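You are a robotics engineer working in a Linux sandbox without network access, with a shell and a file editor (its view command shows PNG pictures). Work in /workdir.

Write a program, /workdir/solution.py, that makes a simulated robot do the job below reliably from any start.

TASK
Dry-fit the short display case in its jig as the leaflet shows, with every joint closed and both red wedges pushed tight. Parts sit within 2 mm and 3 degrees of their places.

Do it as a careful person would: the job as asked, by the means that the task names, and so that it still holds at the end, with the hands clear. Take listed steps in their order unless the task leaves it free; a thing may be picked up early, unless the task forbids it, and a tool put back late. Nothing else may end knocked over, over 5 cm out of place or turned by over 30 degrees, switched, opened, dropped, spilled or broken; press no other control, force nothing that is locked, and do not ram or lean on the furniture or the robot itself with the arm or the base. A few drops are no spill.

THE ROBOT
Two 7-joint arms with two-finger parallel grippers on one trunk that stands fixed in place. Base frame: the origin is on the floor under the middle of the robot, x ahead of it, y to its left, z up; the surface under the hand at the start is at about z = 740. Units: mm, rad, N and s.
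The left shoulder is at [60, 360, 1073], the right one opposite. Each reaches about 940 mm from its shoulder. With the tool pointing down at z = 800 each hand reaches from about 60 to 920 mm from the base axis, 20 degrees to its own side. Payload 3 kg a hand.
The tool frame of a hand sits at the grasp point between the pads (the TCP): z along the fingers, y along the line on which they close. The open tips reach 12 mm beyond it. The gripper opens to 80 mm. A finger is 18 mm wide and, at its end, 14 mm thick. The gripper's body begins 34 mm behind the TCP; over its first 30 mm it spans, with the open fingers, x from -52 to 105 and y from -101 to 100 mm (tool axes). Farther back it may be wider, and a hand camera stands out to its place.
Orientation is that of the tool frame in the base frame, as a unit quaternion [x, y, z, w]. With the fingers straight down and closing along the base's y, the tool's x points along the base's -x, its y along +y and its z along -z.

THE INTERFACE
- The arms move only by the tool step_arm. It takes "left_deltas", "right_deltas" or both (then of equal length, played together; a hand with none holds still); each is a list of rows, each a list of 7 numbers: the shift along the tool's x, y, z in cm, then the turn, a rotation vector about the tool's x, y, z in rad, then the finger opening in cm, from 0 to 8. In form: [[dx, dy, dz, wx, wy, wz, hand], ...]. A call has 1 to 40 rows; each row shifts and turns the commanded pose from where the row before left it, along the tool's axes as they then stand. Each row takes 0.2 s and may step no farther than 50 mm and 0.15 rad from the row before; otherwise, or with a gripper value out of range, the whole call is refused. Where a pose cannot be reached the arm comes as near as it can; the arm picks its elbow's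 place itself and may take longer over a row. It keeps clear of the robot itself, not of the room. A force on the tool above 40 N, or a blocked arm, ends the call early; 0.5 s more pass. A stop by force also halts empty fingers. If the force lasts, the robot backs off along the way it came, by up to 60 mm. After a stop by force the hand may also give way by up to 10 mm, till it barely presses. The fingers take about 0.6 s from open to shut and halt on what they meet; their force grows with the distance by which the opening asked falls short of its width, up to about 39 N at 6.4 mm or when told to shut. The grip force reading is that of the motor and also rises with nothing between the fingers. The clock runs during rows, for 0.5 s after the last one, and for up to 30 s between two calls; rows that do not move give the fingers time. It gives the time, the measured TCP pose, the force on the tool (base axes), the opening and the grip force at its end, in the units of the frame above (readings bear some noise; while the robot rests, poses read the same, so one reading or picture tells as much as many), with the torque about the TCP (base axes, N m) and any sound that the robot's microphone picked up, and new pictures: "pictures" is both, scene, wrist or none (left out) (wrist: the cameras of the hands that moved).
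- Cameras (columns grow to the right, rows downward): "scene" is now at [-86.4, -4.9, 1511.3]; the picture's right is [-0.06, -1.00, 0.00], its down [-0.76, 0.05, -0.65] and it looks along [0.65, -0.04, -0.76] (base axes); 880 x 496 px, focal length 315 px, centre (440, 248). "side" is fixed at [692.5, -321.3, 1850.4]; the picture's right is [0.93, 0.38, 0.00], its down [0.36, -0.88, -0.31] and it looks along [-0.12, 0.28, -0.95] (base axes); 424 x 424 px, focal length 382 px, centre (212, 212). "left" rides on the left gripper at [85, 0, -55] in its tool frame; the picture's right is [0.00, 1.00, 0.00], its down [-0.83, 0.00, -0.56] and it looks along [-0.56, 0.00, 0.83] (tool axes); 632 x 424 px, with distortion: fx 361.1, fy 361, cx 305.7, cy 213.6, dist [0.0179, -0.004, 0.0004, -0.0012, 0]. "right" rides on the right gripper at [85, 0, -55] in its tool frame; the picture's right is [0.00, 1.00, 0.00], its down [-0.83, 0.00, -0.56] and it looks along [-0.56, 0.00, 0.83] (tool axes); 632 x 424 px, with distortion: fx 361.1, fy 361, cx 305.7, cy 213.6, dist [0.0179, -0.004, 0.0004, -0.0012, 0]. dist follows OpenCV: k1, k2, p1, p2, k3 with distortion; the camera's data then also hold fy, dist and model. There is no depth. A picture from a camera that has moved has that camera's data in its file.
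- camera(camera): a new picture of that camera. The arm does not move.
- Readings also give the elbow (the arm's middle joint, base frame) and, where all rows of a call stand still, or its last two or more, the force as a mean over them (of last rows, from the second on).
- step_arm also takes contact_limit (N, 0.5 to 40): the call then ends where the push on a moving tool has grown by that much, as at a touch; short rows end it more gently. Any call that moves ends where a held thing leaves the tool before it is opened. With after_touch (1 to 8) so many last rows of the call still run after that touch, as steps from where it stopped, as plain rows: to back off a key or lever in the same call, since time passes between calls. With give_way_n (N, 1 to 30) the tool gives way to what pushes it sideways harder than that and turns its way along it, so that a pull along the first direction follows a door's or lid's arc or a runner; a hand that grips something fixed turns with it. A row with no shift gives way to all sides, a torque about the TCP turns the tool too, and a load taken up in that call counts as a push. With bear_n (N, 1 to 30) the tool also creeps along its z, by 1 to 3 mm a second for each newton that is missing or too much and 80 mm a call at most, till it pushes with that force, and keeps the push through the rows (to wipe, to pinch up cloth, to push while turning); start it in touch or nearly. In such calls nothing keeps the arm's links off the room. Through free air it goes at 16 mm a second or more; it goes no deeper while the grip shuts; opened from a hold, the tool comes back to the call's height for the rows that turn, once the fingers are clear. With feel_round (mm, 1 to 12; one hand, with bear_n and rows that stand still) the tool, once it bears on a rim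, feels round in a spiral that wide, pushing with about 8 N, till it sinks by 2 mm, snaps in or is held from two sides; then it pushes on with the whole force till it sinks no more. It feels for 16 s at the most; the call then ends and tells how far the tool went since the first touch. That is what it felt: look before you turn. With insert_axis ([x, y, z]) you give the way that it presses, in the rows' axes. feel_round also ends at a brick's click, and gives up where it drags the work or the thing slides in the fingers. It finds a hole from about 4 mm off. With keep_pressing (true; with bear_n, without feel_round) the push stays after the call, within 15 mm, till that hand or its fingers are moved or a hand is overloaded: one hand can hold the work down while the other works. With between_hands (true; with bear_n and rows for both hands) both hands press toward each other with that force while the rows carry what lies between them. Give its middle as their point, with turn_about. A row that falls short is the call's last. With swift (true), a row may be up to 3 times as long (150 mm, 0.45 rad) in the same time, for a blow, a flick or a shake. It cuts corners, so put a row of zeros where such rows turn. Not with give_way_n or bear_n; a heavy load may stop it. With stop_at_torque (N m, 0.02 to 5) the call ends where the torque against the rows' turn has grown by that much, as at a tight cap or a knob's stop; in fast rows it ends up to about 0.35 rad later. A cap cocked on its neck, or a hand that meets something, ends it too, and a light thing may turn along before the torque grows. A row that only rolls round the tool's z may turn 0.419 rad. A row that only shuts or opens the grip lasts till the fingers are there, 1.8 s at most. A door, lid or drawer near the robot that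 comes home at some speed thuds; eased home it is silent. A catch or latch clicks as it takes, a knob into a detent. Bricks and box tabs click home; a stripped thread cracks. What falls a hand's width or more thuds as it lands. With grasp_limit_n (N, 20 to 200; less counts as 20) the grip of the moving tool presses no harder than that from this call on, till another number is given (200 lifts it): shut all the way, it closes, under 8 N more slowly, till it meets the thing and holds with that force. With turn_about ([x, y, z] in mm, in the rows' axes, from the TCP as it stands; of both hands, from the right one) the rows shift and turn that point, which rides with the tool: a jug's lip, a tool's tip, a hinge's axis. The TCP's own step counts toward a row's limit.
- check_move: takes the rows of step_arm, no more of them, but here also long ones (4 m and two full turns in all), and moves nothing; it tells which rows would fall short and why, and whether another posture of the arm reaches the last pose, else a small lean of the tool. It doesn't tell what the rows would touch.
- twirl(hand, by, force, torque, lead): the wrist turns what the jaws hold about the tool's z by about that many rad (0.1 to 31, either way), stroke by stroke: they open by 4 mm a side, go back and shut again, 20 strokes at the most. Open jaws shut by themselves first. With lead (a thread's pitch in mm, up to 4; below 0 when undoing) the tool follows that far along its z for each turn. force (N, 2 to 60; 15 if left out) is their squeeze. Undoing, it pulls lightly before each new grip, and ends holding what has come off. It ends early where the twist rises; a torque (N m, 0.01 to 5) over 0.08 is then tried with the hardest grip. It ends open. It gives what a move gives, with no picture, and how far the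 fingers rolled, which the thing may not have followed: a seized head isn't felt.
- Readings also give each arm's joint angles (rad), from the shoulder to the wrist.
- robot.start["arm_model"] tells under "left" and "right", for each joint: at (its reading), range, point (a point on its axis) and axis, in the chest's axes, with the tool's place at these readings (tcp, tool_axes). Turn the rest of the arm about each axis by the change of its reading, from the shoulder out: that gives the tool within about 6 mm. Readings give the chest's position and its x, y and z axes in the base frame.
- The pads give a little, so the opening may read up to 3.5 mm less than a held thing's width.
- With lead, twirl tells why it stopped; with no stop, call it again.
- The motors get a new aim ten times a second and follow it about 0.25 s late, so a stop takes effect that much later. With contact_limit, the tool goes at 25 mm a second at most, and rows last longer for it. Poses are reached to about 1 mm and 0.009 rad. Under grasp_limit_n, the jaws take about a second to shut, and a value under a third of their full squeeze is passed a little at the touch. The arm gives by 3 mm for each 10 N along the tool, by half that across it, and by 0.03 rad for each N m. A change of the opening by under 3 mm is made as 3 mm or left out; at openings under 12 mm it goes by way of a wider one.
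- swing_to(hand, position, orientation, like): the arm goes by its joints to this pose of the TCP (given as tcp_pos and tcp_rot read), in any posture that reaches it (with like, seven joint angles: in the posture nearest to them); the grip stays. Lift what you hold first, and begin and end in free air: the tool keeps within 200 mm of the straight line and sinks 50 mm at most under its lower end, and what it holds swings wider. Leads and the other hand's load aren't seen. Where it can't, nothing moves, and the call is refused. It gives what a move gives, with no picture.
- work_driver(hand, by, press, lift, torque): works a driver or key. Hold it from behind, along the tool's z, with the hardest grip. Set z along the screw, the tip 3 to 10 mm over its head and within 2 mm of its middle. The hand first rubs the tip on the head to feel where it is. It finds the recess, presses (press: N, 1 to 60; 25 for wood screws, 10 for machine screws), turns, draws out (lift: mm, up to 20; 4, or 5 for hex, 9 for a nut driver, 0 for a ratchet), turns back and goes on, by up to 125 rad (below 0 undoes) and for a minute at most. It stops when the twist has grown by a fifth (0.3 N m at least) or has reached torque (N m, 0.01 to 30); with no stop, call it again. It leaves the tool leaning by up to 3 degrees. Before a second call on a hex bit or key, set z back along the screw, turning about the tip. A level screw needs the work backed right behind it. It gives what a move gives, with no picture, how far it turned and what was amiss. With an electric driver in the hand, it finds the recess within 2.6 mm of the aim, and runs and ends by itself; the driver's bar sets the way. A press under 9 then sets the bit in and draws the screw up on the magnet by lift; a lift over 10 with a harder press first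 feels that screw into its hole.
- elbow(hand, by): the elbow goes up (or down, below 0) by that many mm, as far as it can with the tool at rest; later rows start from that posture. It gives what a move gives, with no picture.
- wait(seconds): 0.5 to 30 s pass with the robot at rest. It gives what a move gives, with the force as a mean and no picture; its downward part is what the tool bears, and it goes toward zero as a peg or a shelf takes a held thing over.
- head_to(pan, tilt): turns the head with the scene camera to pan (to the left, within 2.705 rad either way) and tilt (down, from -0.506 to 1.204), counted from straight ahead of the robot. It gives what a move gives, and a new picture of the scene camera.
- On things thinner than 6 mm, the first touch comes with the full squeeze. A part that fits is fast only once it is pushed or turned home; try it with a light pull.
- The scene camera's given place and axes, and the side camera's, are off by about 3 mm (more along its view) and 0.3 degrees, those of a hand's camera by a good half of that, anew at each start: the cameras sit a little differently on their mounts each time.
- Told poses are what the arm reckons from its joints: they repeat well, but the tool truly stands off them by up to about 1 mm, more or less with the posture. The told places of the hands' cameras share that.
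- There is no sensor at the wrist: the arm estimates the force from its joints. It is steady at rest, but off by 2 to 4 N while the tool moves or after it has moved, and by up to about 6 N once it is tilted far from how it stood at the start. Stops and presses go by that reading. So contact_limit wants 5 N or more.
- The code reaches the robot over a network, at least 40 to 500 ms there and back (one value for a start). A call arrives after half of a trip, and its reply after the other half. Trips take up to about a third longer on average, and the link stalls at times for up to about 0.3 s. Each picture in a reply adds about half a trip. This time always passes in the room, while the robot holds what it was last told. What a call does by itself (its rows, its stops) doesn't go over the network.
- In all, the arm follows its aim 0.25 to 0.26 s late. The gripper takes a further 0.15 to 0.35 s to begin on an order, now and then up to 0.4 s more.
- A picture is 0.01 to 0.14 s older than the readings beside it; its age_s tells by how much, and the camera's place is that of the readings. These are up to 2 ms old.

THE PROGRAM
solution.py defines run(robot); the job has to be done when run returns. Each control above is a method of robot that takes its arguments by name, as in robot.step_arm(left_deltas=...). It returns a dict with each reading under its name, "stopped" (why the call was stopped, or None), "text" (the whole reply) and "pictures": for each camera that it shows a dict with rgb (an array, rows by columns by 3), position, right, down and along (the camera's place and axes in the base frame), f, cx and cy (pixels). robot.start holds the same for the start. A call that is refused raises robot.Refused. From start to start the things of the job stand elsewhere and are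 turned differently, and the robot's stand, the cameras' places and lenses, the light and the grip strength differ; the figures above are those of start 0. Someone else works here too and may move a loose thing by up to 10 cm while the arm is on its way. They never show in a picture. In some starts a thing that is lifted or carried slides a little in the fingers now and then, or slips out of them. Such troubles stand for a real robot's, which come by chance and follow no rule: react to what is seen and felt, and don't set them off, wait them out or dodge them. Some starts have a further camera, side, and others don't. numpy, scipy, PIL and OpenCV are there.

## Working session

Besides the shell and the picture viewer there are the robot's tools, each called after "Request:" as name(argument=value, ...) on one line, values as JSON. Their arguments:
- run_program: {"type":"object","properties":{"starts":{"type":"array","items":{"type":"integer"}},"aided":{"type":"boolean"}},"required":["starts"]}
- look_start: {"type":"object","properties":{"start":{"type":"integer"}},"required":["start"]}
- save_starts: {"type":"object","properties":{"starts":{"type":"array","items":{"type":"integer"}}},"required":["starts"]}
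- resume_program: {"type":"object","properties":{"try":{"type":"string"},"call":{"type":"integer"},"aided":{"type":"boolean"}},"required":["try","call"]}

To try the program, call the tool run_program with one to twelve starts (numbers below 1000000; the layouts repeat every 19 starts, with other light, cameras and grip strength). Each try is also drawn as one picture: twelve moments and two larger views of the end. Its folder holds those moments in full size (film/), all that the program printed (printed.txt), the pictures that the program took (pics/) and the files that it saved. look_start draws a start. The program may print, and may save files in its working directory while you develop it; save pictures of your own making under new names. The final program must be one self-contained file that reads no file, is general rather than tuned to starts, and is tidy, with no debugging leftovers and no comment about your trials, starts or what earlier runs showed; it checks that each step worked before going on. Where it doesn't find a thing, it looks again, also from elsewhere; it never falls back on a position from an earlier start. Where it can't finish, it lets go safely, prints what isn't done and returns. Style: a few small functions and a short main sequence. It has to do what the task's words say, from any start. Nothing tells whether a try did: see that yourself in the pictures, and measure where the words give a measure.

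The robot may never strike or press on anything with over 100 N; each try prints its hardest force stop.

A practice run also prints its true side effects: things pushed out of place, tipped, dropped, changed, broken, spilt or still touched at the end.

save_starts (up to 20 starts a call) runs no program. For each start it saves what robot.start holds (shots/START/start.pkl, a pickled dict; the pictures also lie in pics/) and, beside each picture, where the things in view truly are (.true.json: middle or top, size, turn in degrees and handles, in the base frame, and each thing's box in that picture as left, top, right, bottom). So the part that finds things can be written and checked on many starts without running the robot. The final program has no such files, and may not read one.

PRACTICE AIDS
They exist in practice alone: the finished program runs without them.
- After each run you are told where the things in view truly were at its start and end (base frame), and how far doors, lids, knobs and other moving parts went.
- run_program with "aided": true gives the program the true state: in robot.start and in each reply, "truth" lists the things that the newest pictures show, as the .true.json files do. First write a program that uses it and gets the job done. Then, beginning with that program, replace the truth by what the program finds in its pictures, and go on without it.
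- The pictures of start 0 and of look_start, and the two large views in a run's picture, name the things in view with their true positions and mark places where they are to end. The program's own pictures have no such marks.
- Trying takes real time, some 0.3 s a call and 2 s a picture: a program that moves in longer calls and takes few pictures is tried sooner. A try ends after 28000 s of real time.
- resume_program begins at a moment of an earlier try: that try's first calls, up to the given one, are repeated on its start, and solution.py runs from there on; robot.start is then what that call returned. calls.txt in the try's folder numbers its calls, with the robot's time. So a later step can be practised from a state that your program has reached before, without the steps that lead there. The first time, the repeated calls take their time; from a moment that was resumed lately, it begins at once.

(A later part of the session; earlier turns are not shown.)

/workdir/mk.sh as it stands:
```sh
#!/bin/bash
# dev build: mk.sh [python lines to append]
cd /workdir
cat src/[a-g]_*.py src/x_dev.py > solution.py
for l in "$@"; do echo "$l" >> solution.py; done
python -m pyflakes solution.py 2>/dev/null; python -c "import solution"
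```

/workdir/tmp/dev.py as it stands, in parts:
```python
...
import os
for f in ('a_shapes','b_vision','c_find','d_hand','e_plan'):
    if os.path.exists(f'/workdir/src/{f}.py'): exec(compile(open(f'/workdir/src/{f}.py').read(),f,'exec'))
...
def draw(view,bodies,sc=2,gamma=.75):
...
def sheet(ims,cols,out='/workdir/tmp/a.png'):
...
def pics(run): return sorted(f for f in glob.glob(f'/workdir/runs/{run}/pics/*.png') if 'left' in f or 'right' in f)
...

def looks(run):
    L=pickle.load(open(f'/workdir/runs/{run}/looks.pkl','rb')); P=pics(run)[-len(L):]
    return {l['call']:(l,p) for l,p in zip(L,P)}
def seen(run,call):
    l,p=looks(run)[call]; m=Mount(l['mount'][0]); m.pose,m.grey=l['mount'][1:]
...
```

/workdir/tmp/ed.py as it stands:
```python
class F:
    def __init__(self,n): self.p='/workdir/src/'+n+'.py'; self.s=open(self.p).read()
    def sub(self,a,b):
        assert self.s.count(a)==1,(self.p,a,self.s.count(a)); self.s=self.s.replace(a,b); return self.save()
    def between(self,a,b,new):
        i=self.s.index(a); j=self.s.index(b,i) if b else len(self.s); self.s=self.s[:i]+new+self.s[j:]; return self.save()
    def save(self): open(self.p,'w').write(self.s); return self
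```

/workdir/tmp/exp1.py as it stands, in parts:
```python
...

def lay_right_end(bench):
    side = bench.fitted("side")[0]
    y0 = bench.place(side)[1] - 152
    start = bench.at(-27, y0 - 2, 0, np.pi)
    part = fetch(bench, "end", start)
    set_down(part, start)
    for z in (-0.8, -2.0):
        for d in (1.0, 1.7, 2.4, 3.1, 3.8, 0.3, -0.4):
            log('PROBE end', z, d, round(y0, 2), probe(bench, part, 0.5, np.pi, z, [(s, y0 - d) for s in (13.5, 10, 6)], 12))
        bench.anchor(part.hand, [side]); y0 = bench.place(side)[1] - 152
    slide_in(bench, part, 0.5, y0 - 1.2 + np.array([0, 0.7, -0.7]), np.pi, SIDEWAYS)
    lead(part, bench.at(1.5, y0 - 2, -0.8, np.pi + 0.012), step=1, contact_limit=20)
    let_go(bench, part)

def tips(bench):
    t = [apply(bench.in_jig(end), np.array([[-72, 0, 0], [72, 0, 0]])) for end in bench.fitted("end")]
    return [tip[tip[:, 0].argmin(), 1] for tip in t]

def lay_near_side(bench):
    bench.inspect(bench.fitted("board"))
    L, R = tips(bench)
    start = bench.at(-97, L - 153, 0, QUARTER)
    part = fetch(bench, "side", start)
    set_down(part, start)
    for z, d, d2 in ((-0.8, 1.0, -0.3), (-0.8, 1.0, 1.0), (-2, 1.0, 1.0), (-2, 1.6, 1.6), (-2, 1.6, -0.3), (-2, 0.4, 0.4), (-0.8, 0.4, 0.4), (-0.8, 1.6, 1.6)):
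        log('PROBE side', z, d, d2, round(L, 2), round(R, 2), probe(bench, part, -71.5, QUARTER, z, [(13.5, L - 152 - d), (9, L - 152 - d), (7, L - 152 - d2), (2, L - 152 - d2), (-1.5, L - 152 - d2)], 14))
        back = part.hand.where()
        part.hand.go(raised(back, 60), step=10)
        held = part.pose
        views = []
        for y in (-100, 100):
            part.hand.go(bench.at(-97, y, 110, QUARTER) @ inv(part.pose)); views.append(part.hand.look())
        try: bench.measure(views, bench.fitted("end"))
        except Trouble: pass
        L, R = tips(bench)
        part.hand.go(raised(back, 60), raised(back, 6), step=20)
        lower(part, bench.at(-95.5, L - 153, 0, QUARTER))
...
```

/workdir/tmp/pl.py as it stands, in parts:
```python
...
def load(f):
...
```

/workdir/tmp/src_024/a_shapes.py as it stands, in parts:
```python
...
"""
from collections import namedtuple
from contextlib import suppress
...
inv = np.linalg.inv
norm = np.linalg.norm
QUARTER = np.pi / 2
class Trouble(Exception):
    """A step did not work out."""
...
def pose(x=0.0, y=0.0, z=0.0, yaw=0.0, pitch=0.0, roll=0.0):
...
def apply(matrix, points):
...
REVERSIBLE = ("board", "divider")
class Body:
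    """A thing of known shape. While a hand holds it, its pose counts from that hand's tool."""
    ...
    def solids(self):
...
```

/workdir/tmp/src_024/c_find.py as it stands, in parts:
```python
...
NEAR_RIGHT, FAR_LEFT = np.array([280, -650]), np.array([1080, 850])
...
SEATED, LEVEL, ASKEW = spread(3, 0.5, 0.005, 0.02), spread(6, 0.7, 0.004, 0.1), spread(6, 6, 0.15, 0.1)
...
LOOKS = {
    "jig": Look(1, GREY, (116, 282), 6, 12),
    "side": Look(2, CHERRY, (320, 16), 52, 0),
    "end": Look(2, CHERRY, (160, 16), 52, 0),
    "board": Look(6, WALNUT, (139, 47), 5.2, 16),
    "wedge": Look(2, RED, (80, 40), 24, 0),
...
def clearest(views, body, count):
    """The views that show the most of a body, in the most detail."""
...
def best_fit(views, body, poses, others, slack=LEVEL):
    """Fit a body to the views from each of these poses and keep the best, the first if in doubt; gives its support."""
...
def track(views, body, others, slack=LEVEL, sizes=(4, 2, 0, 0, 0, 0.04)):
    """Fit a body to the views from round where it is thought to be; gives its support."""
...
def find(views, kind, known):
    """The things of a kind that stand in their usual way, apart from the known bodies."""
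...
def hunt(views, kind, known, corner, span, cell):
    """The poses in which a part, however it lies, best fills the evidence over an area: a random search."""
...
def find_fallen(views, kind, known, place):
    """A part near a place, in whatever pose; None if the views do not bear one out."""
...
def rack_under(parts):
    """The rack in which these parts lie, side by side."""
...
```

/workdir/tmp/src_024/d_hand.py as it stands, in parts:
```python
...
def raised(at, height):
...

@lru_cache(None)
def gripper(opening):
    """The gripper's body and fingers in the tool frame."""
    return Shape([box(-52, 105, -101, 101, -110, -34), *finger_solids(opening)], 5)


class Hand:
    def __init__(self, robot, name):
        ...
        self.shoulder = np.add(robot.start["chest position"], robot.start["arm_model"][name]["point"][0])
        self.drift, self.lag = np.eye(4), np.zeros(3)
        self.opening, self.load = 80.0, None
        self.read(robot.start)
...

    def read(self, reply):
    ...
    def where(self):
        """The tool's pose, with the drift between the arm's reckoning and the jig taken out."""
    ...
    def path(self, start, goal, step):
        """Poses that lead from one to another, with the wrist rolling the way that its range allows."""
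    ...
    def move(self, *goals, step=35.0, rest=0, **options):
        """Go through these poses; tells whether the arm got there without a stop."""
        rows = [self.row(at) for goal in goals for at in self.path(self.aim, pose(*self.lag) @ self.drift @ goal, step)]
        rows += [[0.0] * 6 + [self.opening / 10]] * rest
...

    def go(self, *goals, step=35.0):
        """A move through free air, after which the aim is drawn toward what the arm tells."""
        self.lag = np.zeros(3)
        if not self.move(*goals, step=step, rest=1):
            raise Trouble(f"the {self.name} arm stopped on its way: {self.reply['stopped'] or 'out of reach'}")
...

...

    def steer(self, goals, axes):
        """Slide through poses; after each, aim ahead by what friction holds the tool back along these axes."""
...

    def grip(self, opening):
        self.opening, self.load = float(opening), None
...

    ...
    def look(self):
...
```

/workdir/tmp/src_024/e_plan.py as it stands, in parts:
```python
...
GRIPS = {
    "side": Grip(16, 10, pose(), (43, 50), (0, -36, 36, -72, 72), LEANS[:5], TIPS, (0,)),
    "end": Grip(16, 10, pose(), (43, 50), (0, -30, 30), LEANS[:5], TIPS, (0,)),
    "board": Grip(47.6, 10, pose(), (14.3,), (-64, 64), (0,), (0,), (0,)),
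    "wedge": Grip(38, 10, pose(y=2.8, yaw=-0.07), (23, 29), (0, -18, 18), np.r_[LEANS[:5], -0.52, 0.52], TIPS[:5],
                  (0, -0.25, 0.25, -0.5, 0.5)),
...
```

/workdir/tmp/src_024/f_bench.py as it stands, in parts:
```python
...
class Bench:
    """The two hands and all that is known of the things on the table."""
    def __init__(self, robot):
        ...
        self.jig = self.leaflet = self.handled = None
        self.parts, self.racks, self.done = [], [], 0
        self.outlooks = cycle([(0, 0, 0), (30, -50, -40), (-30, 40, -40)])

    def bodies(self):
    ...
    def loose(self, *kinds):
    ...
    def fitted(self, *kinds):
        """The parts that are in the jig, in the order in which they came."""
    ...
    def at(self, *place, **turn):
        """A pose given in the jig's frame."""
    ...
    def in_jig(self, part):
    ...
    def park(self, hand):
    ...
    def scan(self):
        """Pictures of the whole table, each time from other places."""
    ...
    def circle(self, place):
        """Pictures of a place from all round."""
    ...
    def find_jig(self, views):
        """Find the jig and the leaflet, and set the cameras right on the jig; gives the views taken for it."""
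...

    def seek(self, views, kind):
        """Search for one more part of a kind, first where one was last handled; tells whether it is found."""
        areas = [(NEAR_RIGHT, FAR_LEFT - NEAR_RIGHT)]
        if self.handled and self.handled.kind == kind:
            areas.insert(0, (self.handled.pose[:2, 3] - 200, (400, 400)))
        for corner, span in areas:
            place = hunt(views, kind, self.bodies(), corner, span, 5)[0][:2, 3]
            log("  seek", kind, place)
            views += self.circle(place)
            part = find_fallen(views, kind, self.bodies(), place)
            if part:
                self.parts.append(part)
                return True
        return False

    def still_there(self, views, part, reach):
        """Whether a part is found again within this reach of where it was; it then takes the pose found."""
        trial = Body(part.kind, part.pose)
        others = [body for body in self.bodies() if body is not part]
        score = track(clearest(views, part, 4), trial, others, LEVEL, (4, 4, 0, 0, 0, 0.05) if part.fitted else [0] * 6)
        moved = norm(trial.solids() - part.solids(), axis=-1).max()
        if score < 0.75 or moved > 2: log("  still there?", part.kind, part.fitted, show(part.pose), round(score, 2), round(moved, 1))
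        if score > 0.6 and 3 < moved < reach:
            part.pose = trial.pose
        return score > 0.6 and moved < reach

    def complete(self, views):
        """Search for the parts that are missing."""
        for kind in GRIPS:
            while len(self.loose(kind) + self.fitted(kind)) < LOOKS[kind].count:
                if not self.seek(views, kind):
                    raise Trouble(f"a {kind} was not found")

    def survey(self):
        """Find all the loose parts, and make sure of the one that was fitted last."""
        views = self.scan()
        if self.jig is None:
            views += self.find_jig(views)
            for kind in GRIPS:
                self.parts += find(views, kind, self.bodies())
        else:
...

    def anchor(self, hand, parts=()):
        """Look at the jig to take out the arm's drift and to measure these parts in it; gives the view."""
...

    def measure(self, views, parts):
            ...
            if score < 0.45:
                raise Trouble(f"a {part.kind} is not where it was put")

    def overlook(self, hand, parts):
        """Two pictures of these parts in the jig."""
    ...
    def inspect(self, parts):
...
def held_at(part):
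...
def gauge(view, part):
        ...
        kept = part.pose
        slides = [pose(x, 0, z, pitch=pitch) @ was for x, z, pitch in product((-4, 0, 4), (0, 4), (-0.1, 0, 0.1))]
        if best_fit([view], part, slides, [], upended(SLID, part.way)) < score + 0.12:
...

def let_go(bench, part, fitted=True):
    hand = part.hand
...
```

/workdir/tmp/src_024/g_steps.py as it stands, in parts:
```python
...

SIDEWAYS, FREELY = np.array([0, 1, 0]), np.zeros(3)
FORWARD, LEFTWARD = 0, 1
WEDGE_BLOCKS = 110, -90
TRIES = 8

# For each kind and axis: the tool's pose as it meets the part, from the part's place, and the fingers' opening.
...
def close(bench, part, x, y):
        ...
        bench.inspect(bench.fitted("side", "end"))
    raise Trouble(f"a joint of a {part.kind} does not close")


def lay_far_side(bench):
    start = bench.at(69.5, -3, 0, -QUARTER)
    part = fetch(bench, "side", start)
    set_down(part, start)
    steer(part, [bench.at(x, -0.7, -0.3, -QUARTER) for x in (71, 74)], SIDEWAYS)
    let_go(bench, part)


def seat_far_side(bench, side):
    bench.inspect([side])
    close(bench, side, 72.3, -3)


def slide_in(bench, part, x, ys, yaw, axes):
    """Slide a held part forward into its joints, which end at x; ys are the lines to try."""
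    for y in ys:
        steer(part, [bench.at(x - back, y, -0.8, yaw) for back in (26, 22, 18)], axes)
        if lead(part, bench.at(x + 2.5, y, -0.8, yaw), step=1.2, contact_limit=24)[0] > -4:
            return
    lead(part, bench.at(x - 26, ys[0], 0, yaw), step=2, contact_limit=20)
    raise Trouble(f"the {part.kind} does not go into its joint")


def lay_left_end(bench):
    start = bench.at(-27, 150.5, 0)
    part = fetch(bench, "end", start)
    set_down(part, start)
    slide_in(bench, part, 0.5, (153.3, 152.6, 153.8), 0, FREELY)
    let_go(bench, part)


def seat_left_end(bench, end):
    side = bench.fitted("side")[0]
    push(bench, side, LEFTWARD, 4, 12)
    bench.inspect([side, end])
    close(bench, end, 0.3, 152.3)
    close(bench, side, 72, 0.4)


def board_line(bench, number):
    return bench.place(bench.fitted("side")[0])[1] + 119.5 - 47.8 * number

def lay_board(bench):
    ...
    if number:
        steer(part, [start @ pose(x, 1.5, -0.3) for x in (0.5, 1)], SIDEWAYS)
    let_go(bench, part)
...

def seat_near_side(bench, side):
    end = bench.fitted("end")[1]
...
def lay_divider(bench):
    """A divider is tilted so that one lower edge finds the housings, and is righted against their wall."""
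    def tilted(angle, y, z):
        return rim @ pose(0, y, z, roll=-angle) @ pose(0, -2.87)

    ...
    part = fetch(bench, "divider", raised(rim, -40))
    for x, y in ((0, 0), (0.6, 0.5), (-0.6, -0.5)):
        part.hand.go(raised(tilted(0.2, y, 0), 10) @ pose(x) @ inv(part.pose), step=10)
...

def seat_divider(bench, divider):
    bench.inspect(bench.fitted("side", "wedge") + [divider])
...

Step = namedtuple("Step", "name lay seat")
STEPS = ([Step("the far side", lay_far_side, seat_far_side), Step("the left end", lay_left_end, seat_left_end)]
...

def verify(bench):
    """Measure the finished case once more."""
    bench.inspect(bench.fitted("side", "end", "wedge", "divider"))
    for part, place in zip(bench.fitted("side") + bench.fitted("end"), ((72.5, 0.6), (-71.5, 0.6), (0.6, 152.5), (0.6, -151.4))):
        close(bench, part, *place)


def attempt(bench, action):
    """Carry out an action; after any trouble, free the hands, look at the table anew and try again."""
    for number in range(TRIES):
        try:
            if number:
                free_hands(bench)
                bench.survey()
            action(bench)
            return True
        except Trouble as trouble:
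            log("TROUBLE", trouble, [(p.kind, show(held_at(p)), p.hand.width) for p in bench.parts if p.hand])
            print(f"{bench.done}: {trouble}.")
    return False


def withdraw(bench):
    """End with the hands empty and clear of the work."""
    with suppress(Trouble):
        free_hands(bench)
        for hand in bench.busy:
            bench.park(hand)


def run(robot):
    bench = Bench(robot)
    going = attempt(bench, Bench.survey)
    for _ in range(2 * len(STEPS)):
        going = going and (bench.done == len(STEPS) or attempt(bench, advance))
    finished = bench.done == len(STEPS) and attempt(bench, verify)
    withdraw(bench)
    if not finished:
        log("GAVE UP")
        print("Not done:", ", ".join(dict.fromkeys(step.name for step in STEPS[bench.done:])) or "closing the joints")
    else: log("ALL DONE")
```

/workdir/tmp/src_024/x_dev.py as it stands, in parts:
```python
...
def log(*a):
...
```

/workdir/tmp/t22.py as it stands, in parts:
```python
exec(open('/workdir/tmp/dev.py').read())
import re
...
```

```bash
cd /workdir; cat > tmp/e1.py <<'EOF'
import sys; sys.path.insert(0,'tmp')
from ed import F
h=F('d_hand')
h.sub("self.drift, self.lag = np.eye(4), np.zeros(3)\n        self.opening, self.load = 80.0, None","self.drift, self.opening, self.load = np.eye(4), 80.0, None")
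h.sub("pose(*self.lag) @ self.drift @ goal","self.drift @ goal")
h.sub("        self.lag = np.zeros(3)\n","")
h.between("    def steer(","    def grip(","")

b=F('f_bench')
b.between("def steer(","def let_go(",'''def steer(part, *goals):
    """Slide a held part through poses, aiming sideways by as much as friction has held it back so far."""
    lag = 0
    for goal in goals:
        error = lead(part, pose(y=lag) @ goal, step=1.5, contact_limit=15)[1] + lag
        lag = np.clip(lag - 0.7 * error, -2, 2)


def lower(part, at):
    """Lower a held part toward this pose till it touches; gives how much too high it then is."""
    lead(part, raised(at, 4), step=5, contact_limit=8)
    for depth in (2.5, 5, 7.5):
        held_back = lead(part, raised(at, -depth), step=1.5, contact_limit=12)[2]
        if held_back > 1.2:
            break
    return held_back - depth


def set_down(part, at):
    """Stand a held part at this pose, and correct its height in the hand by that touch."""
    for _ in range(3):
        high = lower(part, at)
        part.pose = inv(part.hand.where()) @ raised(held_at(part), -np.clip(high, -3.5, 3.5))
        if abs(high) < 1.5:
            return
        log("  set down high", round(high, 2))
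        lead(part, raised(at, 12), step=5)
        gauge(part.hand.look(), part)
    raise Trouble(f"the {part.kind} did not come down where it should")


''')
b.sub("product((-4, 0, 4), (0, 4), (-0.1, 0, 0.1))","product((-4, 0, 4), (-4, 0, 4), (-0.1, 0, 0.1))")
b.sub("self.parts, self.racks, self.done = [], [], 0","self.parts, self.racks, self.lost, self.done = [], [], {}, 0")
b.between("    def seek(","    def anchor(",'''    def seek(self, views, kind):
        """Search for one more part of a kind, first where one was lost; tells whether it is found."""
        areas = [(self.lost[kind] - 200, (400, 400))] if kind in self.lost else []
        for corner, span in areas + [(NEAR_RIGHT, FAR_LEFT - NEAR_RIGHT)]:
            place = hunt(views, kind, self.bodies(), corner, span, 5)[0][:2, 3]
            log("  seek", kind, place)
            views += self.circle(place)
            part = find_fallen(views, kind, self.bodies(), place)
            if part:
                self.parts.append(part)
                return True
        return False

    def confirm(self, views, part):
        """Find a part again about where it was, or else count it as lost."""
        trial, near = Body(part.kind, None), clearest(views, part, 4)
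        others = [body for body in self.bodies() if body is not part]
        score = best_fit(near, trial, [part.pose], others)
        if score < 0.8:
            trial.pose = part.pose
            score = track(near, trial, others, LEVEL, (4, 4, 0, 0, 0, 0.05))
        moved = norm(trial.solids() - part.solids(), axis=-1).max()
        if score < 0.75 or moved > 2: log("  still there?", part.kind, part.fitted, show(part.pose), round(score, 2), round(moved, 1))
        trusted = part.fitted or (moved < 3 and part is not self.handled)
        if score < (0.6 if trusted else 0.8) or moved > (25 if part.fitted else 15):
            self.parts.remove(part)
            self.lost[part.kind] = part.pose[:2, 3]
        elif moved > 3:
            part.pose = trial.pose

    def complete(self, views):
        """Search for the parts that are missing."""
        for kind in GRIPS:
            while len(self.loose(kind) + self.fitted(kind)) < LOOKS[kind].count:
                if not self.seek(views, kind):
                    raise Trouble(f"one {kind} was not found")

    def survey(self):
        """Find all the loose parts, and make sure of the one that was fitted last."""
        views = self.scan()
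        if self.jig is None:
            views += self.find_jig(views)
            for kind in GRIPS:
                self.parts += find(views, kind, self.bodies())
        else:
            for part in self.loose():
                self.confirm(views, part)
        self.complete(views)
        for part in self.fitted()[-1:]:
            self.confirm(views + self.overlook(self.busy[0], [part]), part)
            self.complete(views)
        self.racks = self.racks or [rack_under(self.loose(kind)) for kind in REVERSIBLE]
        self.handled, self.done = None, min(self.done, max(len(self.fitted()) - 1, 0))

''')
b.sub('f"a {part.kind} is not where it was put"','f"the {part.kind} is not where it was put"')

g=F('g_steps')
g.sub("SIDEWAYS, FREELY = np.array([0, 1, 0]), np.zeros(3)\n","")
g.sub("TRIES = 8\n","PRESSED = -1.2\nTRIES = 8\n")
g.sub('f"a joint of a {part.kind} does not close"','f"a joint of the {part.kind} does not close"')
g.between("def lay_far_side(","def seat_left_end(",'''def lay_far_side(bench):
    """It is laid a little to the right, which leaves the left end some play at the fence."""
    start = bench.at(69.5, -3, 0, -QUARTER)
    part = fetch(bench, "side", start)
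    set_down(part, start)
    steer(part, *[bench.at(x, -2.2, -0.3, -QUARTER) for x in (71, 74)])
    let_go(bench, part)


def seat_far_side(bench, side):
    bench.inspect([side])
    close(bench, side, 72.3, -8)


def behind(part, at):
    """How far each tip of a held part is short of where it would be at this pose."""
    tips = np.outer([1, -1], part.shape.high * [1, 0, 0])
    return (apply(at, tips) - apply(held_at(part), tips))[:, 0]


def slide_in(part, place):
    """Slide a held part into a joint: past the edge of the shoulder with some play, and then along the shoulder.

    place gives the part's pose from how far it is short of home and from its play at the shoulder.
    """
    for play, snug in ((1.5, -0.5), (2.2, 0.2), (1.5, -1.2), (0.8, 0.8)):
        steer(part, *[place(short, play) for short in (21, 19.5, 18, 13.5)])
        lead(part, place(13.5, snug), place(-2.5, snug), step=1.2, contact_limit=24)
        log("  slide_in", play, snug, behind(part, place(0, 0)))
        if behind(part, place(0, 0)).max() < 2.2:
            return
    lead(part, place(22, 0.8), step=2, contact_limit=20)
    raise Trouble(f"the {part.kind} does not go into its joint")


def lay_left_end(bench):
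    line = bench.place(bench.fitted("side")[0])[1] + 152
    start = bench.at(-27, 150.5, 0)
    part = fetch(bench, "end", start)
    set_down(part, start)
    slide_in(part, lambda short, play: bench.at(0.5 - short, min(line + play, 152.8), PRESSED))
    let_go(bench, part)


''')
g.sub("+ 119.5 - 47.8 * number","+ 119.1 - 47.75 * number")
g.sub("steer(part, [start @ pose(x, 1.5, -0.3) for x in (0.5, 1)], SIDEWAYS)","steer(part, *[start @ pose(x, 1.5, -0.3) for x in (0.5, 1)])")
g.between("def lay_right_end(","def seat_near_side(",'''def lay_right_end(bench):
    line = bench.place(bench.fitted("side")[0])[1] - 152
    start = bench.at(-27, line - 2.5, 0, np.pi)
    part = fetch(bench, "end", start)
    set_down(part, start)
    slide_in(part, lambda short, play: bench.at(0.5 - short, line - play, PRESSED, np.pi))
    let_go(bench, part)


def seat_right_end(bench, end):
    bench.inspect(bench.fitted("end", "side"))
    close(bench, bench.fitted("end")[0], 0.3, 151)
    close(bench, end, 0.3, -153.5)


def lay_near_side(bench):
    """It goes askew onto the right end first, whose tip then follows it, and after that onto the left end."""
    def place(left_short, right_short, y):
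        return bench.at(-71.5 - (left_short + right_short) / 2, y, PRESSED, QUARTER + (left_short - right_short) / 304)

    tips = [apply(bench.in_jig(end), np.array([[-76, 0, 0], [76, 0, 0]])) for end in bench.fitted("end")]
    left, right = [tip[tip[:, 0].argmin(), 1] for tip in tips]
    start = raised(place(30, 23, right + 152.5), -PRESSED)
    part = fetch(bench, "side", start)
    set_down(part, start)
    for y in right + 152 + np.array([0.5, 1.1, -0.1, 0.8, 0.2, -0.7, 1.7]):
        steer(part, place(28, 21, y), place(26.5, 19.5, y), place(25, 18, y), place(19, 8, y))
        log("  peck", round(left, 2), round(right, 2), round(y, 2), behind(part, place(0, 0, y)))
        if behind(part, place(0, 0, y))[1] < 11:
            slide_in(part, lambda short, play: place(short, min(short, 8), left - 152 - play))
            return let_go(bench, part)
        lead(part, place(28, 21, y), step=2, contact_limit=20)
    raise Trouble("the near side does not go onto the right end")


''')
g.between("    for x, y in ((0, 0), (0.6, 0.5)","def seat_divider(",'''    for x in (0, 0.7, -0.7):
        part.hand.go(raised(tilted(0.2, x, 0, 0), 10) @ inv(part.pose), step=10)
        set_down(part, tilted(0.2, x, 0, -0.6))
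        lead(part, tilted(0.2, x, 3.6, -4), step=1.5, contact_limit=20)
        if lead(part, tilted(0.1, x, 3.4, -6), tilted(0, x, 3, -8), step=1.5, contact_limit=20)[2] < 3:
            if lead(part, raised(rim, -36), step=4, contact_limit=15)[2] < 4:
                lead(part, raised(rim, -43), step=1.5, contact_limit=15)
                return let_go(bench, part)
        log("  divider retry")
        lead(part, raised(held_at(part), 10 + (rim - held_at(part))[2, 3]), step=4)
        gauge(part.hand.look(), part)
    raise Trouble("a divider does not go into its housings")


''')
g.sub('''    def tilted(angle, y, z):
        return rim @ pose(0, y, z, roll=-angle)''','''    def tilted(angle, x, y, z):
        return rim @ pose(x, y, z, roll=-angle)''')
g.between("Step = namedtuple(",None,'''def verify(bench):
    """Measure the finished case once more."""
    bench.inspect(bench.fitted("side", "end", "wedge", "divider"))
    for part, place in zip(bench.fitted("side") + bench.fitted("end"), ((72.5, 0.6), (-71.5, 0.6), (0.6, 152.5), (0.6, -151.4))):
        close(bench, part, *place)


Step = namedtuple("Step", "name lay seat")
STEPS = ([Step("the far side", lay_far_side, seat_far_side), Step("the left end", lay_left_end, seat_left_end)]
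         + [Step("the boards", lay_board, seat_board)] * 6
         + [Step("the right end", lay_right_end, seat_right_end), Step("the near side", lay_near_side, seat_near_side)]
         + [Step("the wedges", lay_wedge, seat_wedge)] * 2 + [Step("the dividers", lay_divider, seat_divider)] * 7)


def assemble(bench):
    """Look at the table, and go on with the leaflet from where the work stands."""
    bench.survey()
    for step in STEPS[bench.done:]:
        log("==", bench.done, step.name, "t =", max(hand.reply["t"] for hand in bench.hands))
        if len(bench.fitted()) == bench.done:
            step.lay(bench)
        step.seat(bench, bench.fitted()[-1])
        bench.done += 1
    verify(bench)


def withdraw(bench):
    """End with the hands empty and clear of the work."""
    with suppress(Trouble):
        free_hands(bench)
        for hand in bench.busy:
            bench.park(hand)


def run(robot):
    bench, troubles, finished = Bench(robot), Counter(), False
    while not finished and max(troubles.values(), default=0) < TRIES:
        try:
            if troubles:
                free_hands(bench)
            assemble(bench)
            finished = True
        except Trouble as trouble:
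            log("TROUBLE", trouble, [(p.kind, show(held_at(p)), p.hand.width) for p in bench.parts if p.hand])
            print(f"Trouble: {trouble}.")
            troubles[len(bench.fitted())] += 1
    withdraw(bench)
    if not finished:
        log("GAVE UP")
        print("Not done:", ", ".join(dict.fromkeys(step.name for step in STEPS[bench.done:])) or "closing the joints")
    else: log("ALL DONE")
''')
F('a_shapes').sub("from collections import namedtuple","from collections import Counter, namedtuple")
EOF
python tmp/e1.py && ./mk.sh; ls runs/024_start34/pics | head -5;  ls runs/024_start34/pics | wc -l; ls runs/024_start34/pics | tail -3; python -c "
import pickle
L=pickle.load(open('runs/024_start34/looks.pkl','rb')); print(len(L),[l['call'] for l in L[:8]],[l['call'] for l in L[-3:]])"; head -12 runs/024_start34/calls.txt | cut -c1-100
```

```text
000_left.json
000_left.png
000_right.json
000_right.png
000_scene.json
626
996_left.png
999_left.json
999_left.png
309 [3, 5, 7, 9, 11, 13, 16, 18] [995, 997, 1002]
1 2.5 s step_arm
2 6.3 s step_arm
3 6.7 s camera
4 9.8 s step_arm
5 10.1 s camera
6 13.2 s step_arm
7 13.5 s camera
8 16.3 s step_arm
9 16.6 s camera
10 19.9 s step_arm
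11 20.1 s camera
12 23.3 s step_arm
```

```bash
cd /workdir; python - <<'EOF'
s=open('tmp/dev.py').read()
i=s.index('def looks(run):'); j=s.index('def seen(')
s=s[:i]+'''@lru_cache(None)
def looks(run):
    L=pickle.load(open(f'/workdir/runs/{run}/looks.pkl','rb'))
    return {l['call']:(l,f"/workdir/runs/{run}/pics/{l['call']:03d}_{l['hand']}.png") for l in L}
'''+s[j:]
open('tmp/dev.py','w').write(s)
EOF
cat tmp/t19.py tmp/t22.py tmp/t11.py; ls runs/024_start34; for r in runs/023* runs/024*; do echo -n "$(basename $r): "; grep -E "fallen" $r/log.txt | awk '$NF<0.8{printf "%s %s %s; ", $1,$3,$NF}' | cut -c1-170; echo; done
```

```text
exec(open('/workdir/tmp/dev.py').read())
import re
V_=os.environ.get('V')
def log(*a):
    if V_ or 'fallen' in a[0]: print(*a,end='\n' if V_ else ' ')
ims=[]
for arg in sys.argv[1:]:
    run,_,only=arg.partition(':'); T=open(f'runs/{run}/log.txt').read(); L=looks(run)
    for c0,kind,x,y,c1,old in re.findall(r"^c(\d+) +seek (\w+) \[ *([-\d.]+) +([-\d.]+) *\].*?^c(\d+) +fallen \w+ (.*?)$",T,re.M|re.S):
        c0,c1=int(c0),int(c1)
        if only and str(c0) not in only.split(','): continue
        k=[q for q in L if q<=c0][-12:]+[q for q in L if c0<q<=c1]
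        V=[seen(run,q)[0] for q in k]; known=seen(run,k[-1])[1]
        t=time.time(); print(run,c0,'was',old[-5:],end=' '); b=find_fallen(V,kind,known,np.array([float(x),float(y)])); print(round(time.time()-t),'s',flush=True)
        if only:
            ims+=[draw(v,[b] if b else [],1) for v in V[-5:-2]]
if ims: sheet(ims,3)
exec(open('/workdir/tmp/dev.py').read())
import re
def log(*a): pass
for arg in sys.argv[1:]:
    run,_,only=arg.partition(':'); T=open(f'runs/{run}/log.txt').read(); L=looks(run); done=[]
    for c0,kind,x,y,c1,old in re.findall(r"^c(\d+) +seek (\w+) \[ *([-\d.]+) +([-\d.]+) *\].*?^c(\d+) +fallen \w+ (.*?)$",T,re.M|re.S):
        c0,c1=int(c0),int(c1); p=np.array([float(x),float(y)])
        if only and str(c0) not in only.split(','): continue
        if not only and any(k==kind and norm(q-p)<40 for k,q in done): continue
        done.append((kind,p))
        k=[q for q in L if q<=c0][-12:]+[q for q in L if c0<q<=c1]
        V=[seen(run,q)[0] for q in k]; known=seen(run,k[-1])[1]; t=time.time()
        P=hunt(V,kind,known,p-220,(440,440),CELL); foot=pose(*-SHAPES[kind].middle); t=time.time()-t
        b=Body(kind,P[0]@foot); near=clearest(V,b,6)
        flips = [np.eye(4)] + [pose(yaw=np.pi), pose(pitch=np.pi), pose(roll=np.pi)] * (kind not in REVERSIBLE)
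        s=best_fit(near,b,[q@f@foot for q in P for f in flips],known,ASKEW)
        print(run[4:],c0,kind,'was',old[-5:].strip(') '),'now',round(s,2),(b.pose@inv(foot))[:3,3].round(),'up',b.pose[2,:3].round(2),'hunt off',round(norm((b.pose@inv(foot)-P[0])[:3,3]),1),round(t),'s',flush=True)
exec(open('/workdir/tmp/dev.py').read())
ims=[]
for a in sys.argv[1:]:
    run,c=a.split(':'); v,B=seen(run,int(c)); ims.append(draw(v,[b for b in B if b.fitted or b.hand] if '+' not in os.environ.get('M','') else B,1 if len(sys.argv)>5 else 1.4))
sheet(ims,2 if len(ims)<=4 else 3)
calls.txt
film
film.png
log.txt
looks.pkl
pics
printed.txt
solution.py
023_start20: c86 side 0.74; c491 board 0.45; c679 board 0.14; 

023_start21: c441 end 0.0; c453 end 0.56; c492 end 0.53; c506 end 0.59; c545 end 0.65; c559 end 0.0; 

023_start22: c185 board 0.0; c197 board 0.0; c236 board 0.0; c248 board 0.0; c289 board 0.0; c301 board 0.0; c340 board 0.0; c352 board 0.0; c391 board 0.0; 

023_start23: c246 board 0.0; c258 board 0.0; c297 board 0.0; c315 board 0.0; c359 board 0.0; c377 board 0.0; c427 board 0.0; c445 board 0.0; c495 board 0.0; c513 board 0.0; c557 board

023_start24: c51 side 0.71; c106 side 0.63; c119 side 0.67; c158 side 0.42; c171 side 0.76; c221 side 0.72; c276 side 0.47; c289 side 0.47; c328 side 0.61; c341 side 0.67; c381 side 0

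023_start25: c343 board 0.0; c355 board 0.0; c394 board 0.0; c410 board 0.0; c455 board 0.0; c467 board 0.0; c511 board 0.0; c523 board 0.0; c566 board 0.0; c578 board 0.0; c622 board

023_start26: c207 board 0.0; c219 board 0.0; c349 board 0.0; c361 board 0.0; c402 board 0.0; 

023_start27: c166 side 0.7; 

023_start28: 
023_start29: c209 board 0.0; c221 board 0.0; c263 board 0.0; c275 board 0.0; c314 board 0.0; c326 board 0.0; c369 board 0.0; c381 board 0.0; c420 board 0.0; c432 board 0.0; c474 board

023_start30: c262 side 0.78; 

023_start31: c208 board 0.0; c220 board 0.0; c263 board 0.0; c277 board 0.0; c318 board 0.0; c332 board 0.0; c371 board 0.0; c385 board 0.0; c427 board 0.0; c441 board 0.0; c483 board

024_start32: 
024_start33: 
024_start34: c85 side 0.44; c97 side 0.75; c297 side 0.7; 

024_start35: c464 side 0.47; 

024_start36: 
024_start37: 
024_start38: 
024_start39: c975 divider 0.5; c989 divider 0.6; c1038 divider 0.5; c1055 divider 0.59; c1099 divider 0.41; c1111 divider 0.61; c1156 divider 0.49; c1171 divider 0.63; c1218 divider 0

024_start40: c322 side 0.48; c767 wedge 0.75; 

024_start41: c1403 divider 0.69; 

024_start42: 
024_start43: c393 side 0.61; c552 side 0.59; c636 side 0.5; c720 side 0.67; c804 side 0.54; 
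```

```bash
cd /workdir; for s in 34 35 39 40 41 43; do echo "-- $s"; grep -E "seek|fallen" runs/024_start$s/log.txt | awk '/seek/{p=$0} /fallen/{ if ($NF<0.8) print p, "|", $0}' | head -3 | cut -c1-170; done; cat > tmp/t25.py <<'EOF'
exec(open('/workdir/tmp/dev.py').read())
import re
ims=[]
for arg in sys.argv[1:]:
    run,_,only=arg.partition(':'); T=open(f'runs/{run}/log.txt').read(); L=looks(run)
    for c0,kind,x,y,c1,old in re.findall(r"^c(\d+) +seek (\w+) \[ *([-\d.]+) +([-\d.]+) *\].*?^c(\d+) +fallen \w+ (.*?)$",T,re.M|re.S):
        c0,c1=int(c0),int(c1)
        if str(c1) not in only.split(','): continue
        k=[q for q in L if c0<q<=c1]
        n=[float(v) for v in re.findall(r'[-\d.]+',old)]
        for q in k[1:4:2]+k[-1:]:
            v,B=seen(run,q); ims.append(draw(v,[],1)[::1])
sheet(ims,3)
EOF
python tmp/t25.py 024_start34:97 024_start35:464 024_start39:975 024_start43:393
```

```text
-- 34
c73   seek side [444.23 -44.38] | c85   fallen side (408.25,-43.31,744.36 yaw -84.88 tilt 0.04,-56.95) 0.44
c85   seek side [436.15 -28.43] | c97   fallen side (415.66,-72.91,746.20 yaw -84.56 tilt 0.02,-44.77) 0.75
c284   seek side [708.82 163.63] | c297   fallen side (733.97,142.35,791.98 yaw 90.08 tilt 0.01,-0.34) 0.7
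-- 35
c451   seek side [672.54 182.97] | c464   fallen side (681.83,171.97,743.31 yaw 92.77 tilt -0.02,-13.34) 0.47
-- 39
c962   seek divider [582.19 147.24] | c975   fallen divider (762.76,200.25,814.93 yaw 3.93 tilt -19.05,53.98) 0.5
c975   seek divider [ 371.92 -329.48] | c989   fallen divider (494.90,-268.21,775.18 yaw 179.74 tilt 0.01,-52.67) 0.6
c1022   seek divider [376.71 400.78] | c1038   fallen divider (357.83,241.80,736.43 yaw -89.45 tilt -0.16,-54.47) 0.5
-- 40
c309   seek side [785.42  60.37] | c322   fallen side (770.98,46.35,790.19 yaw 91.15 tilt -0.88,-12.56) 0.48
c755   seek wedge [ 913.91 -171.4 ] | c767   fallen wedge (916.02,-170.56,764.45 yaw 119.41 tilt -0.21,-1.13) 0.75
-- 41
c1389   seek divider [368.94 385.4 ] | c1403   fallen divider (533.30,336.18,743.50 yaw -176.69 tilt -0.97,-54.41) 0.69
-- 43
c380   seek side [730.31  62.5 ] | c393   fallen side (730.21,61.49,742.00 yaw 90.65 tilt -0.02,-12.43) 0.61
c539   seek side [726.98  56.13] | c552   fallen side (734.04,60.34,739.95 yaw 90.80 tilt -0.02,-13.81) 0.59
c623   seek side [730.56  45.16] | c636   fallen side (721.87,64.03,790.14 yaw 88.39 tilt 1.74,-13.76) 0.5Traceback (most recent call last):
  File "/workdir/tmp/t25.py", line 12, in <module>
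    v,B=seen(run,q); ims.append(draw(v,[],1)[::1])
        ~~~~^^^^^^^
  File "<string>", line 61, in seen
  File "<string>", line 8, in loadpic
FileNotFoundError: [Errno 2] No such file or directory: '/workdir/runs/024_start34/pics/093_right.json'
```

View /workdir/tmp/a.png

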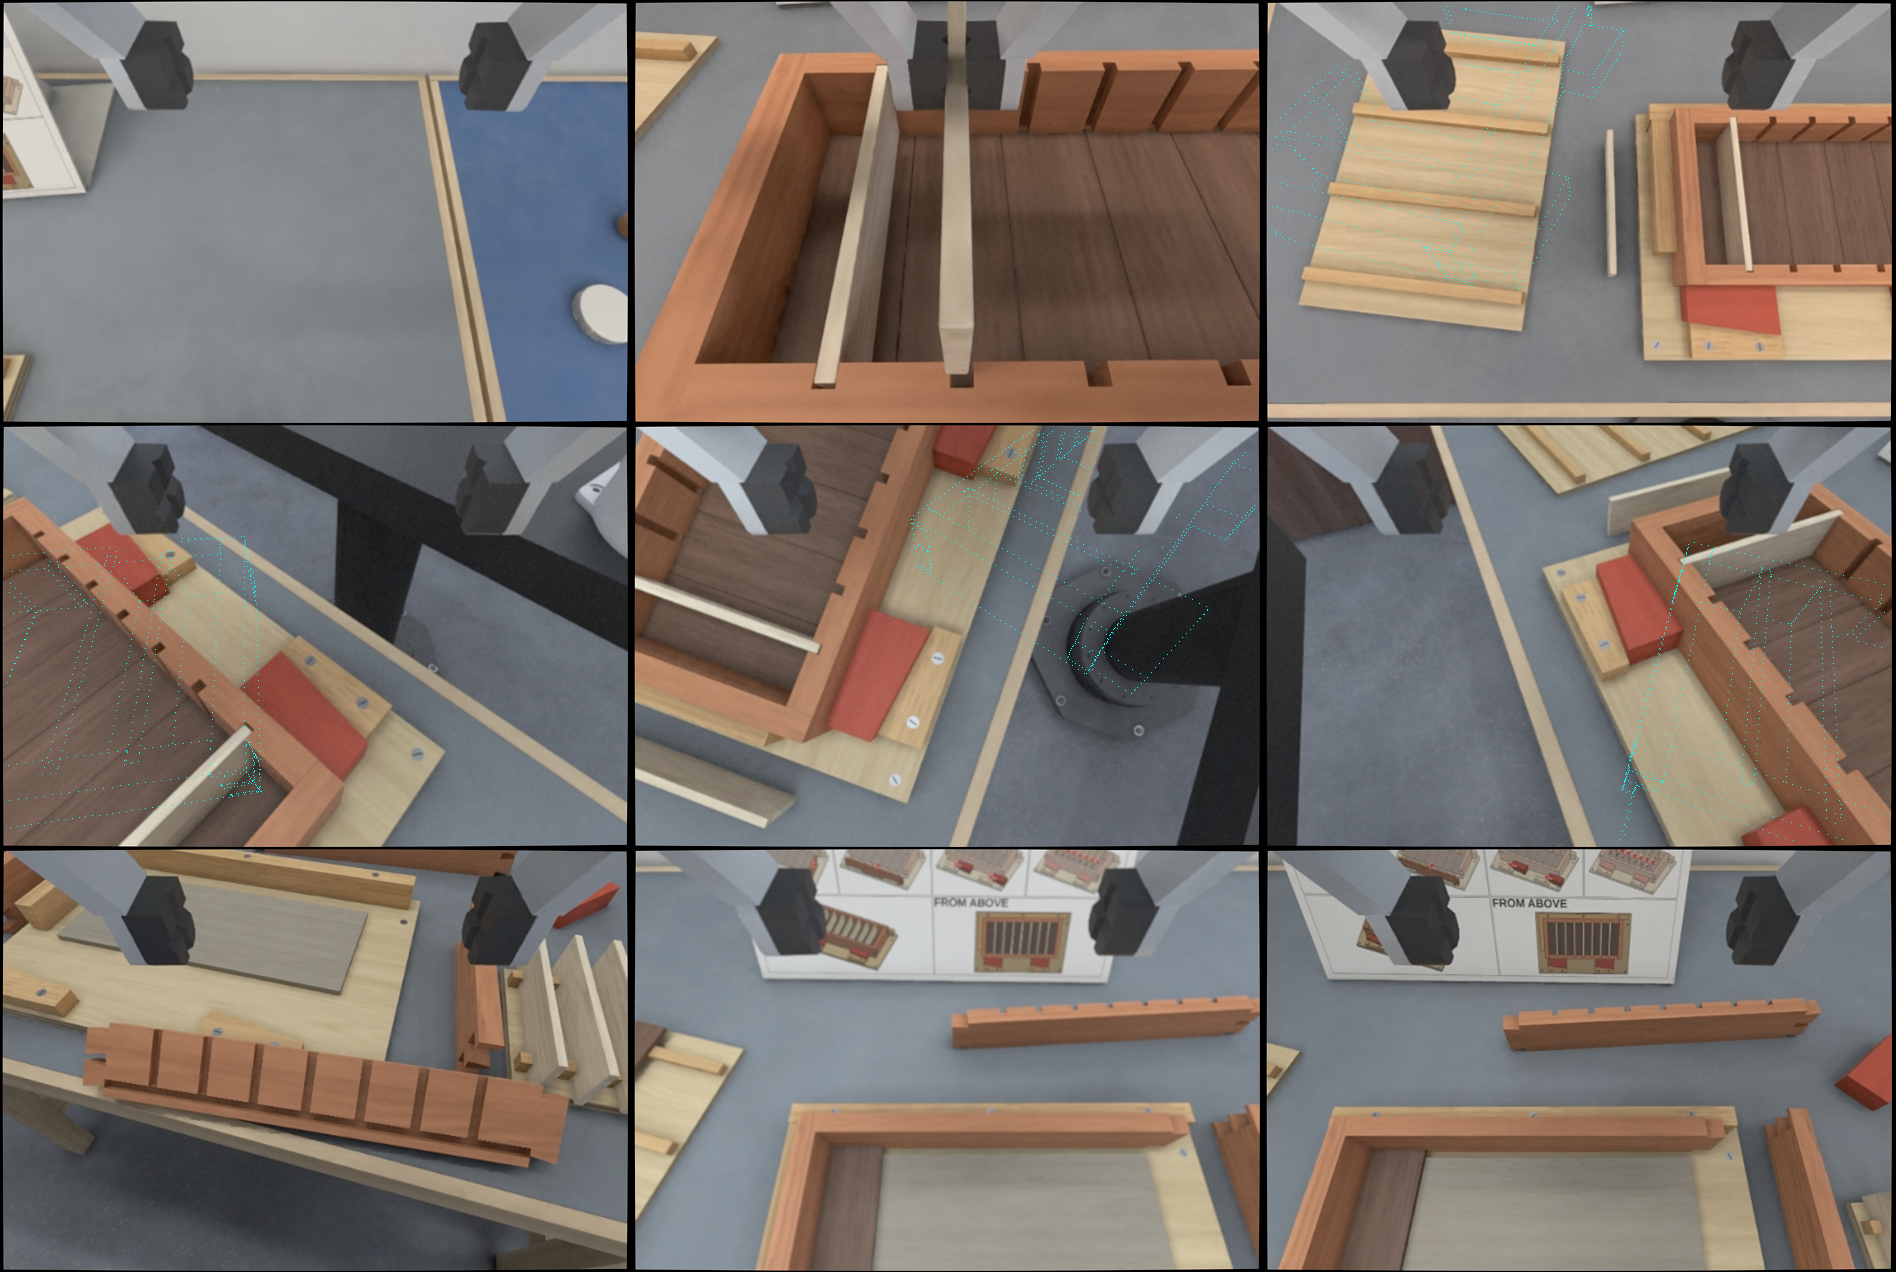

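```bash
cd /workdir; python - <<'EOF'
s=open('tmp/dev.py').read()
i=s.index('@lru_cache(None)\ndef looks(run):'); j=s.index('def seen(')
s=s[:i]+'''@lru_cache(None)
def looks(run):
    L=pickle.load(open(f'/workdir/runs/{run}/looks.pkl','rb'))
    P=sorted((f for f in pics(run) if not os.path.basename(f).startswith('000')),key=lambda f:int(os.path.basename(f).split('_')[0]))
    assert len(P)==len(L) and all(l['hand'] in p for l,p in zip(L,P)),(len(P),len(L))
    return {l['call']:(l,p) for l,p in zip(L,P)}
'''+s[j:]
open('tmp/dev.py','w').write(s)
EOF
python tmp/t25.py 024_start34:97 024_start35:464 024_start39:975 024_start43:393
```

```text
(no output)
```

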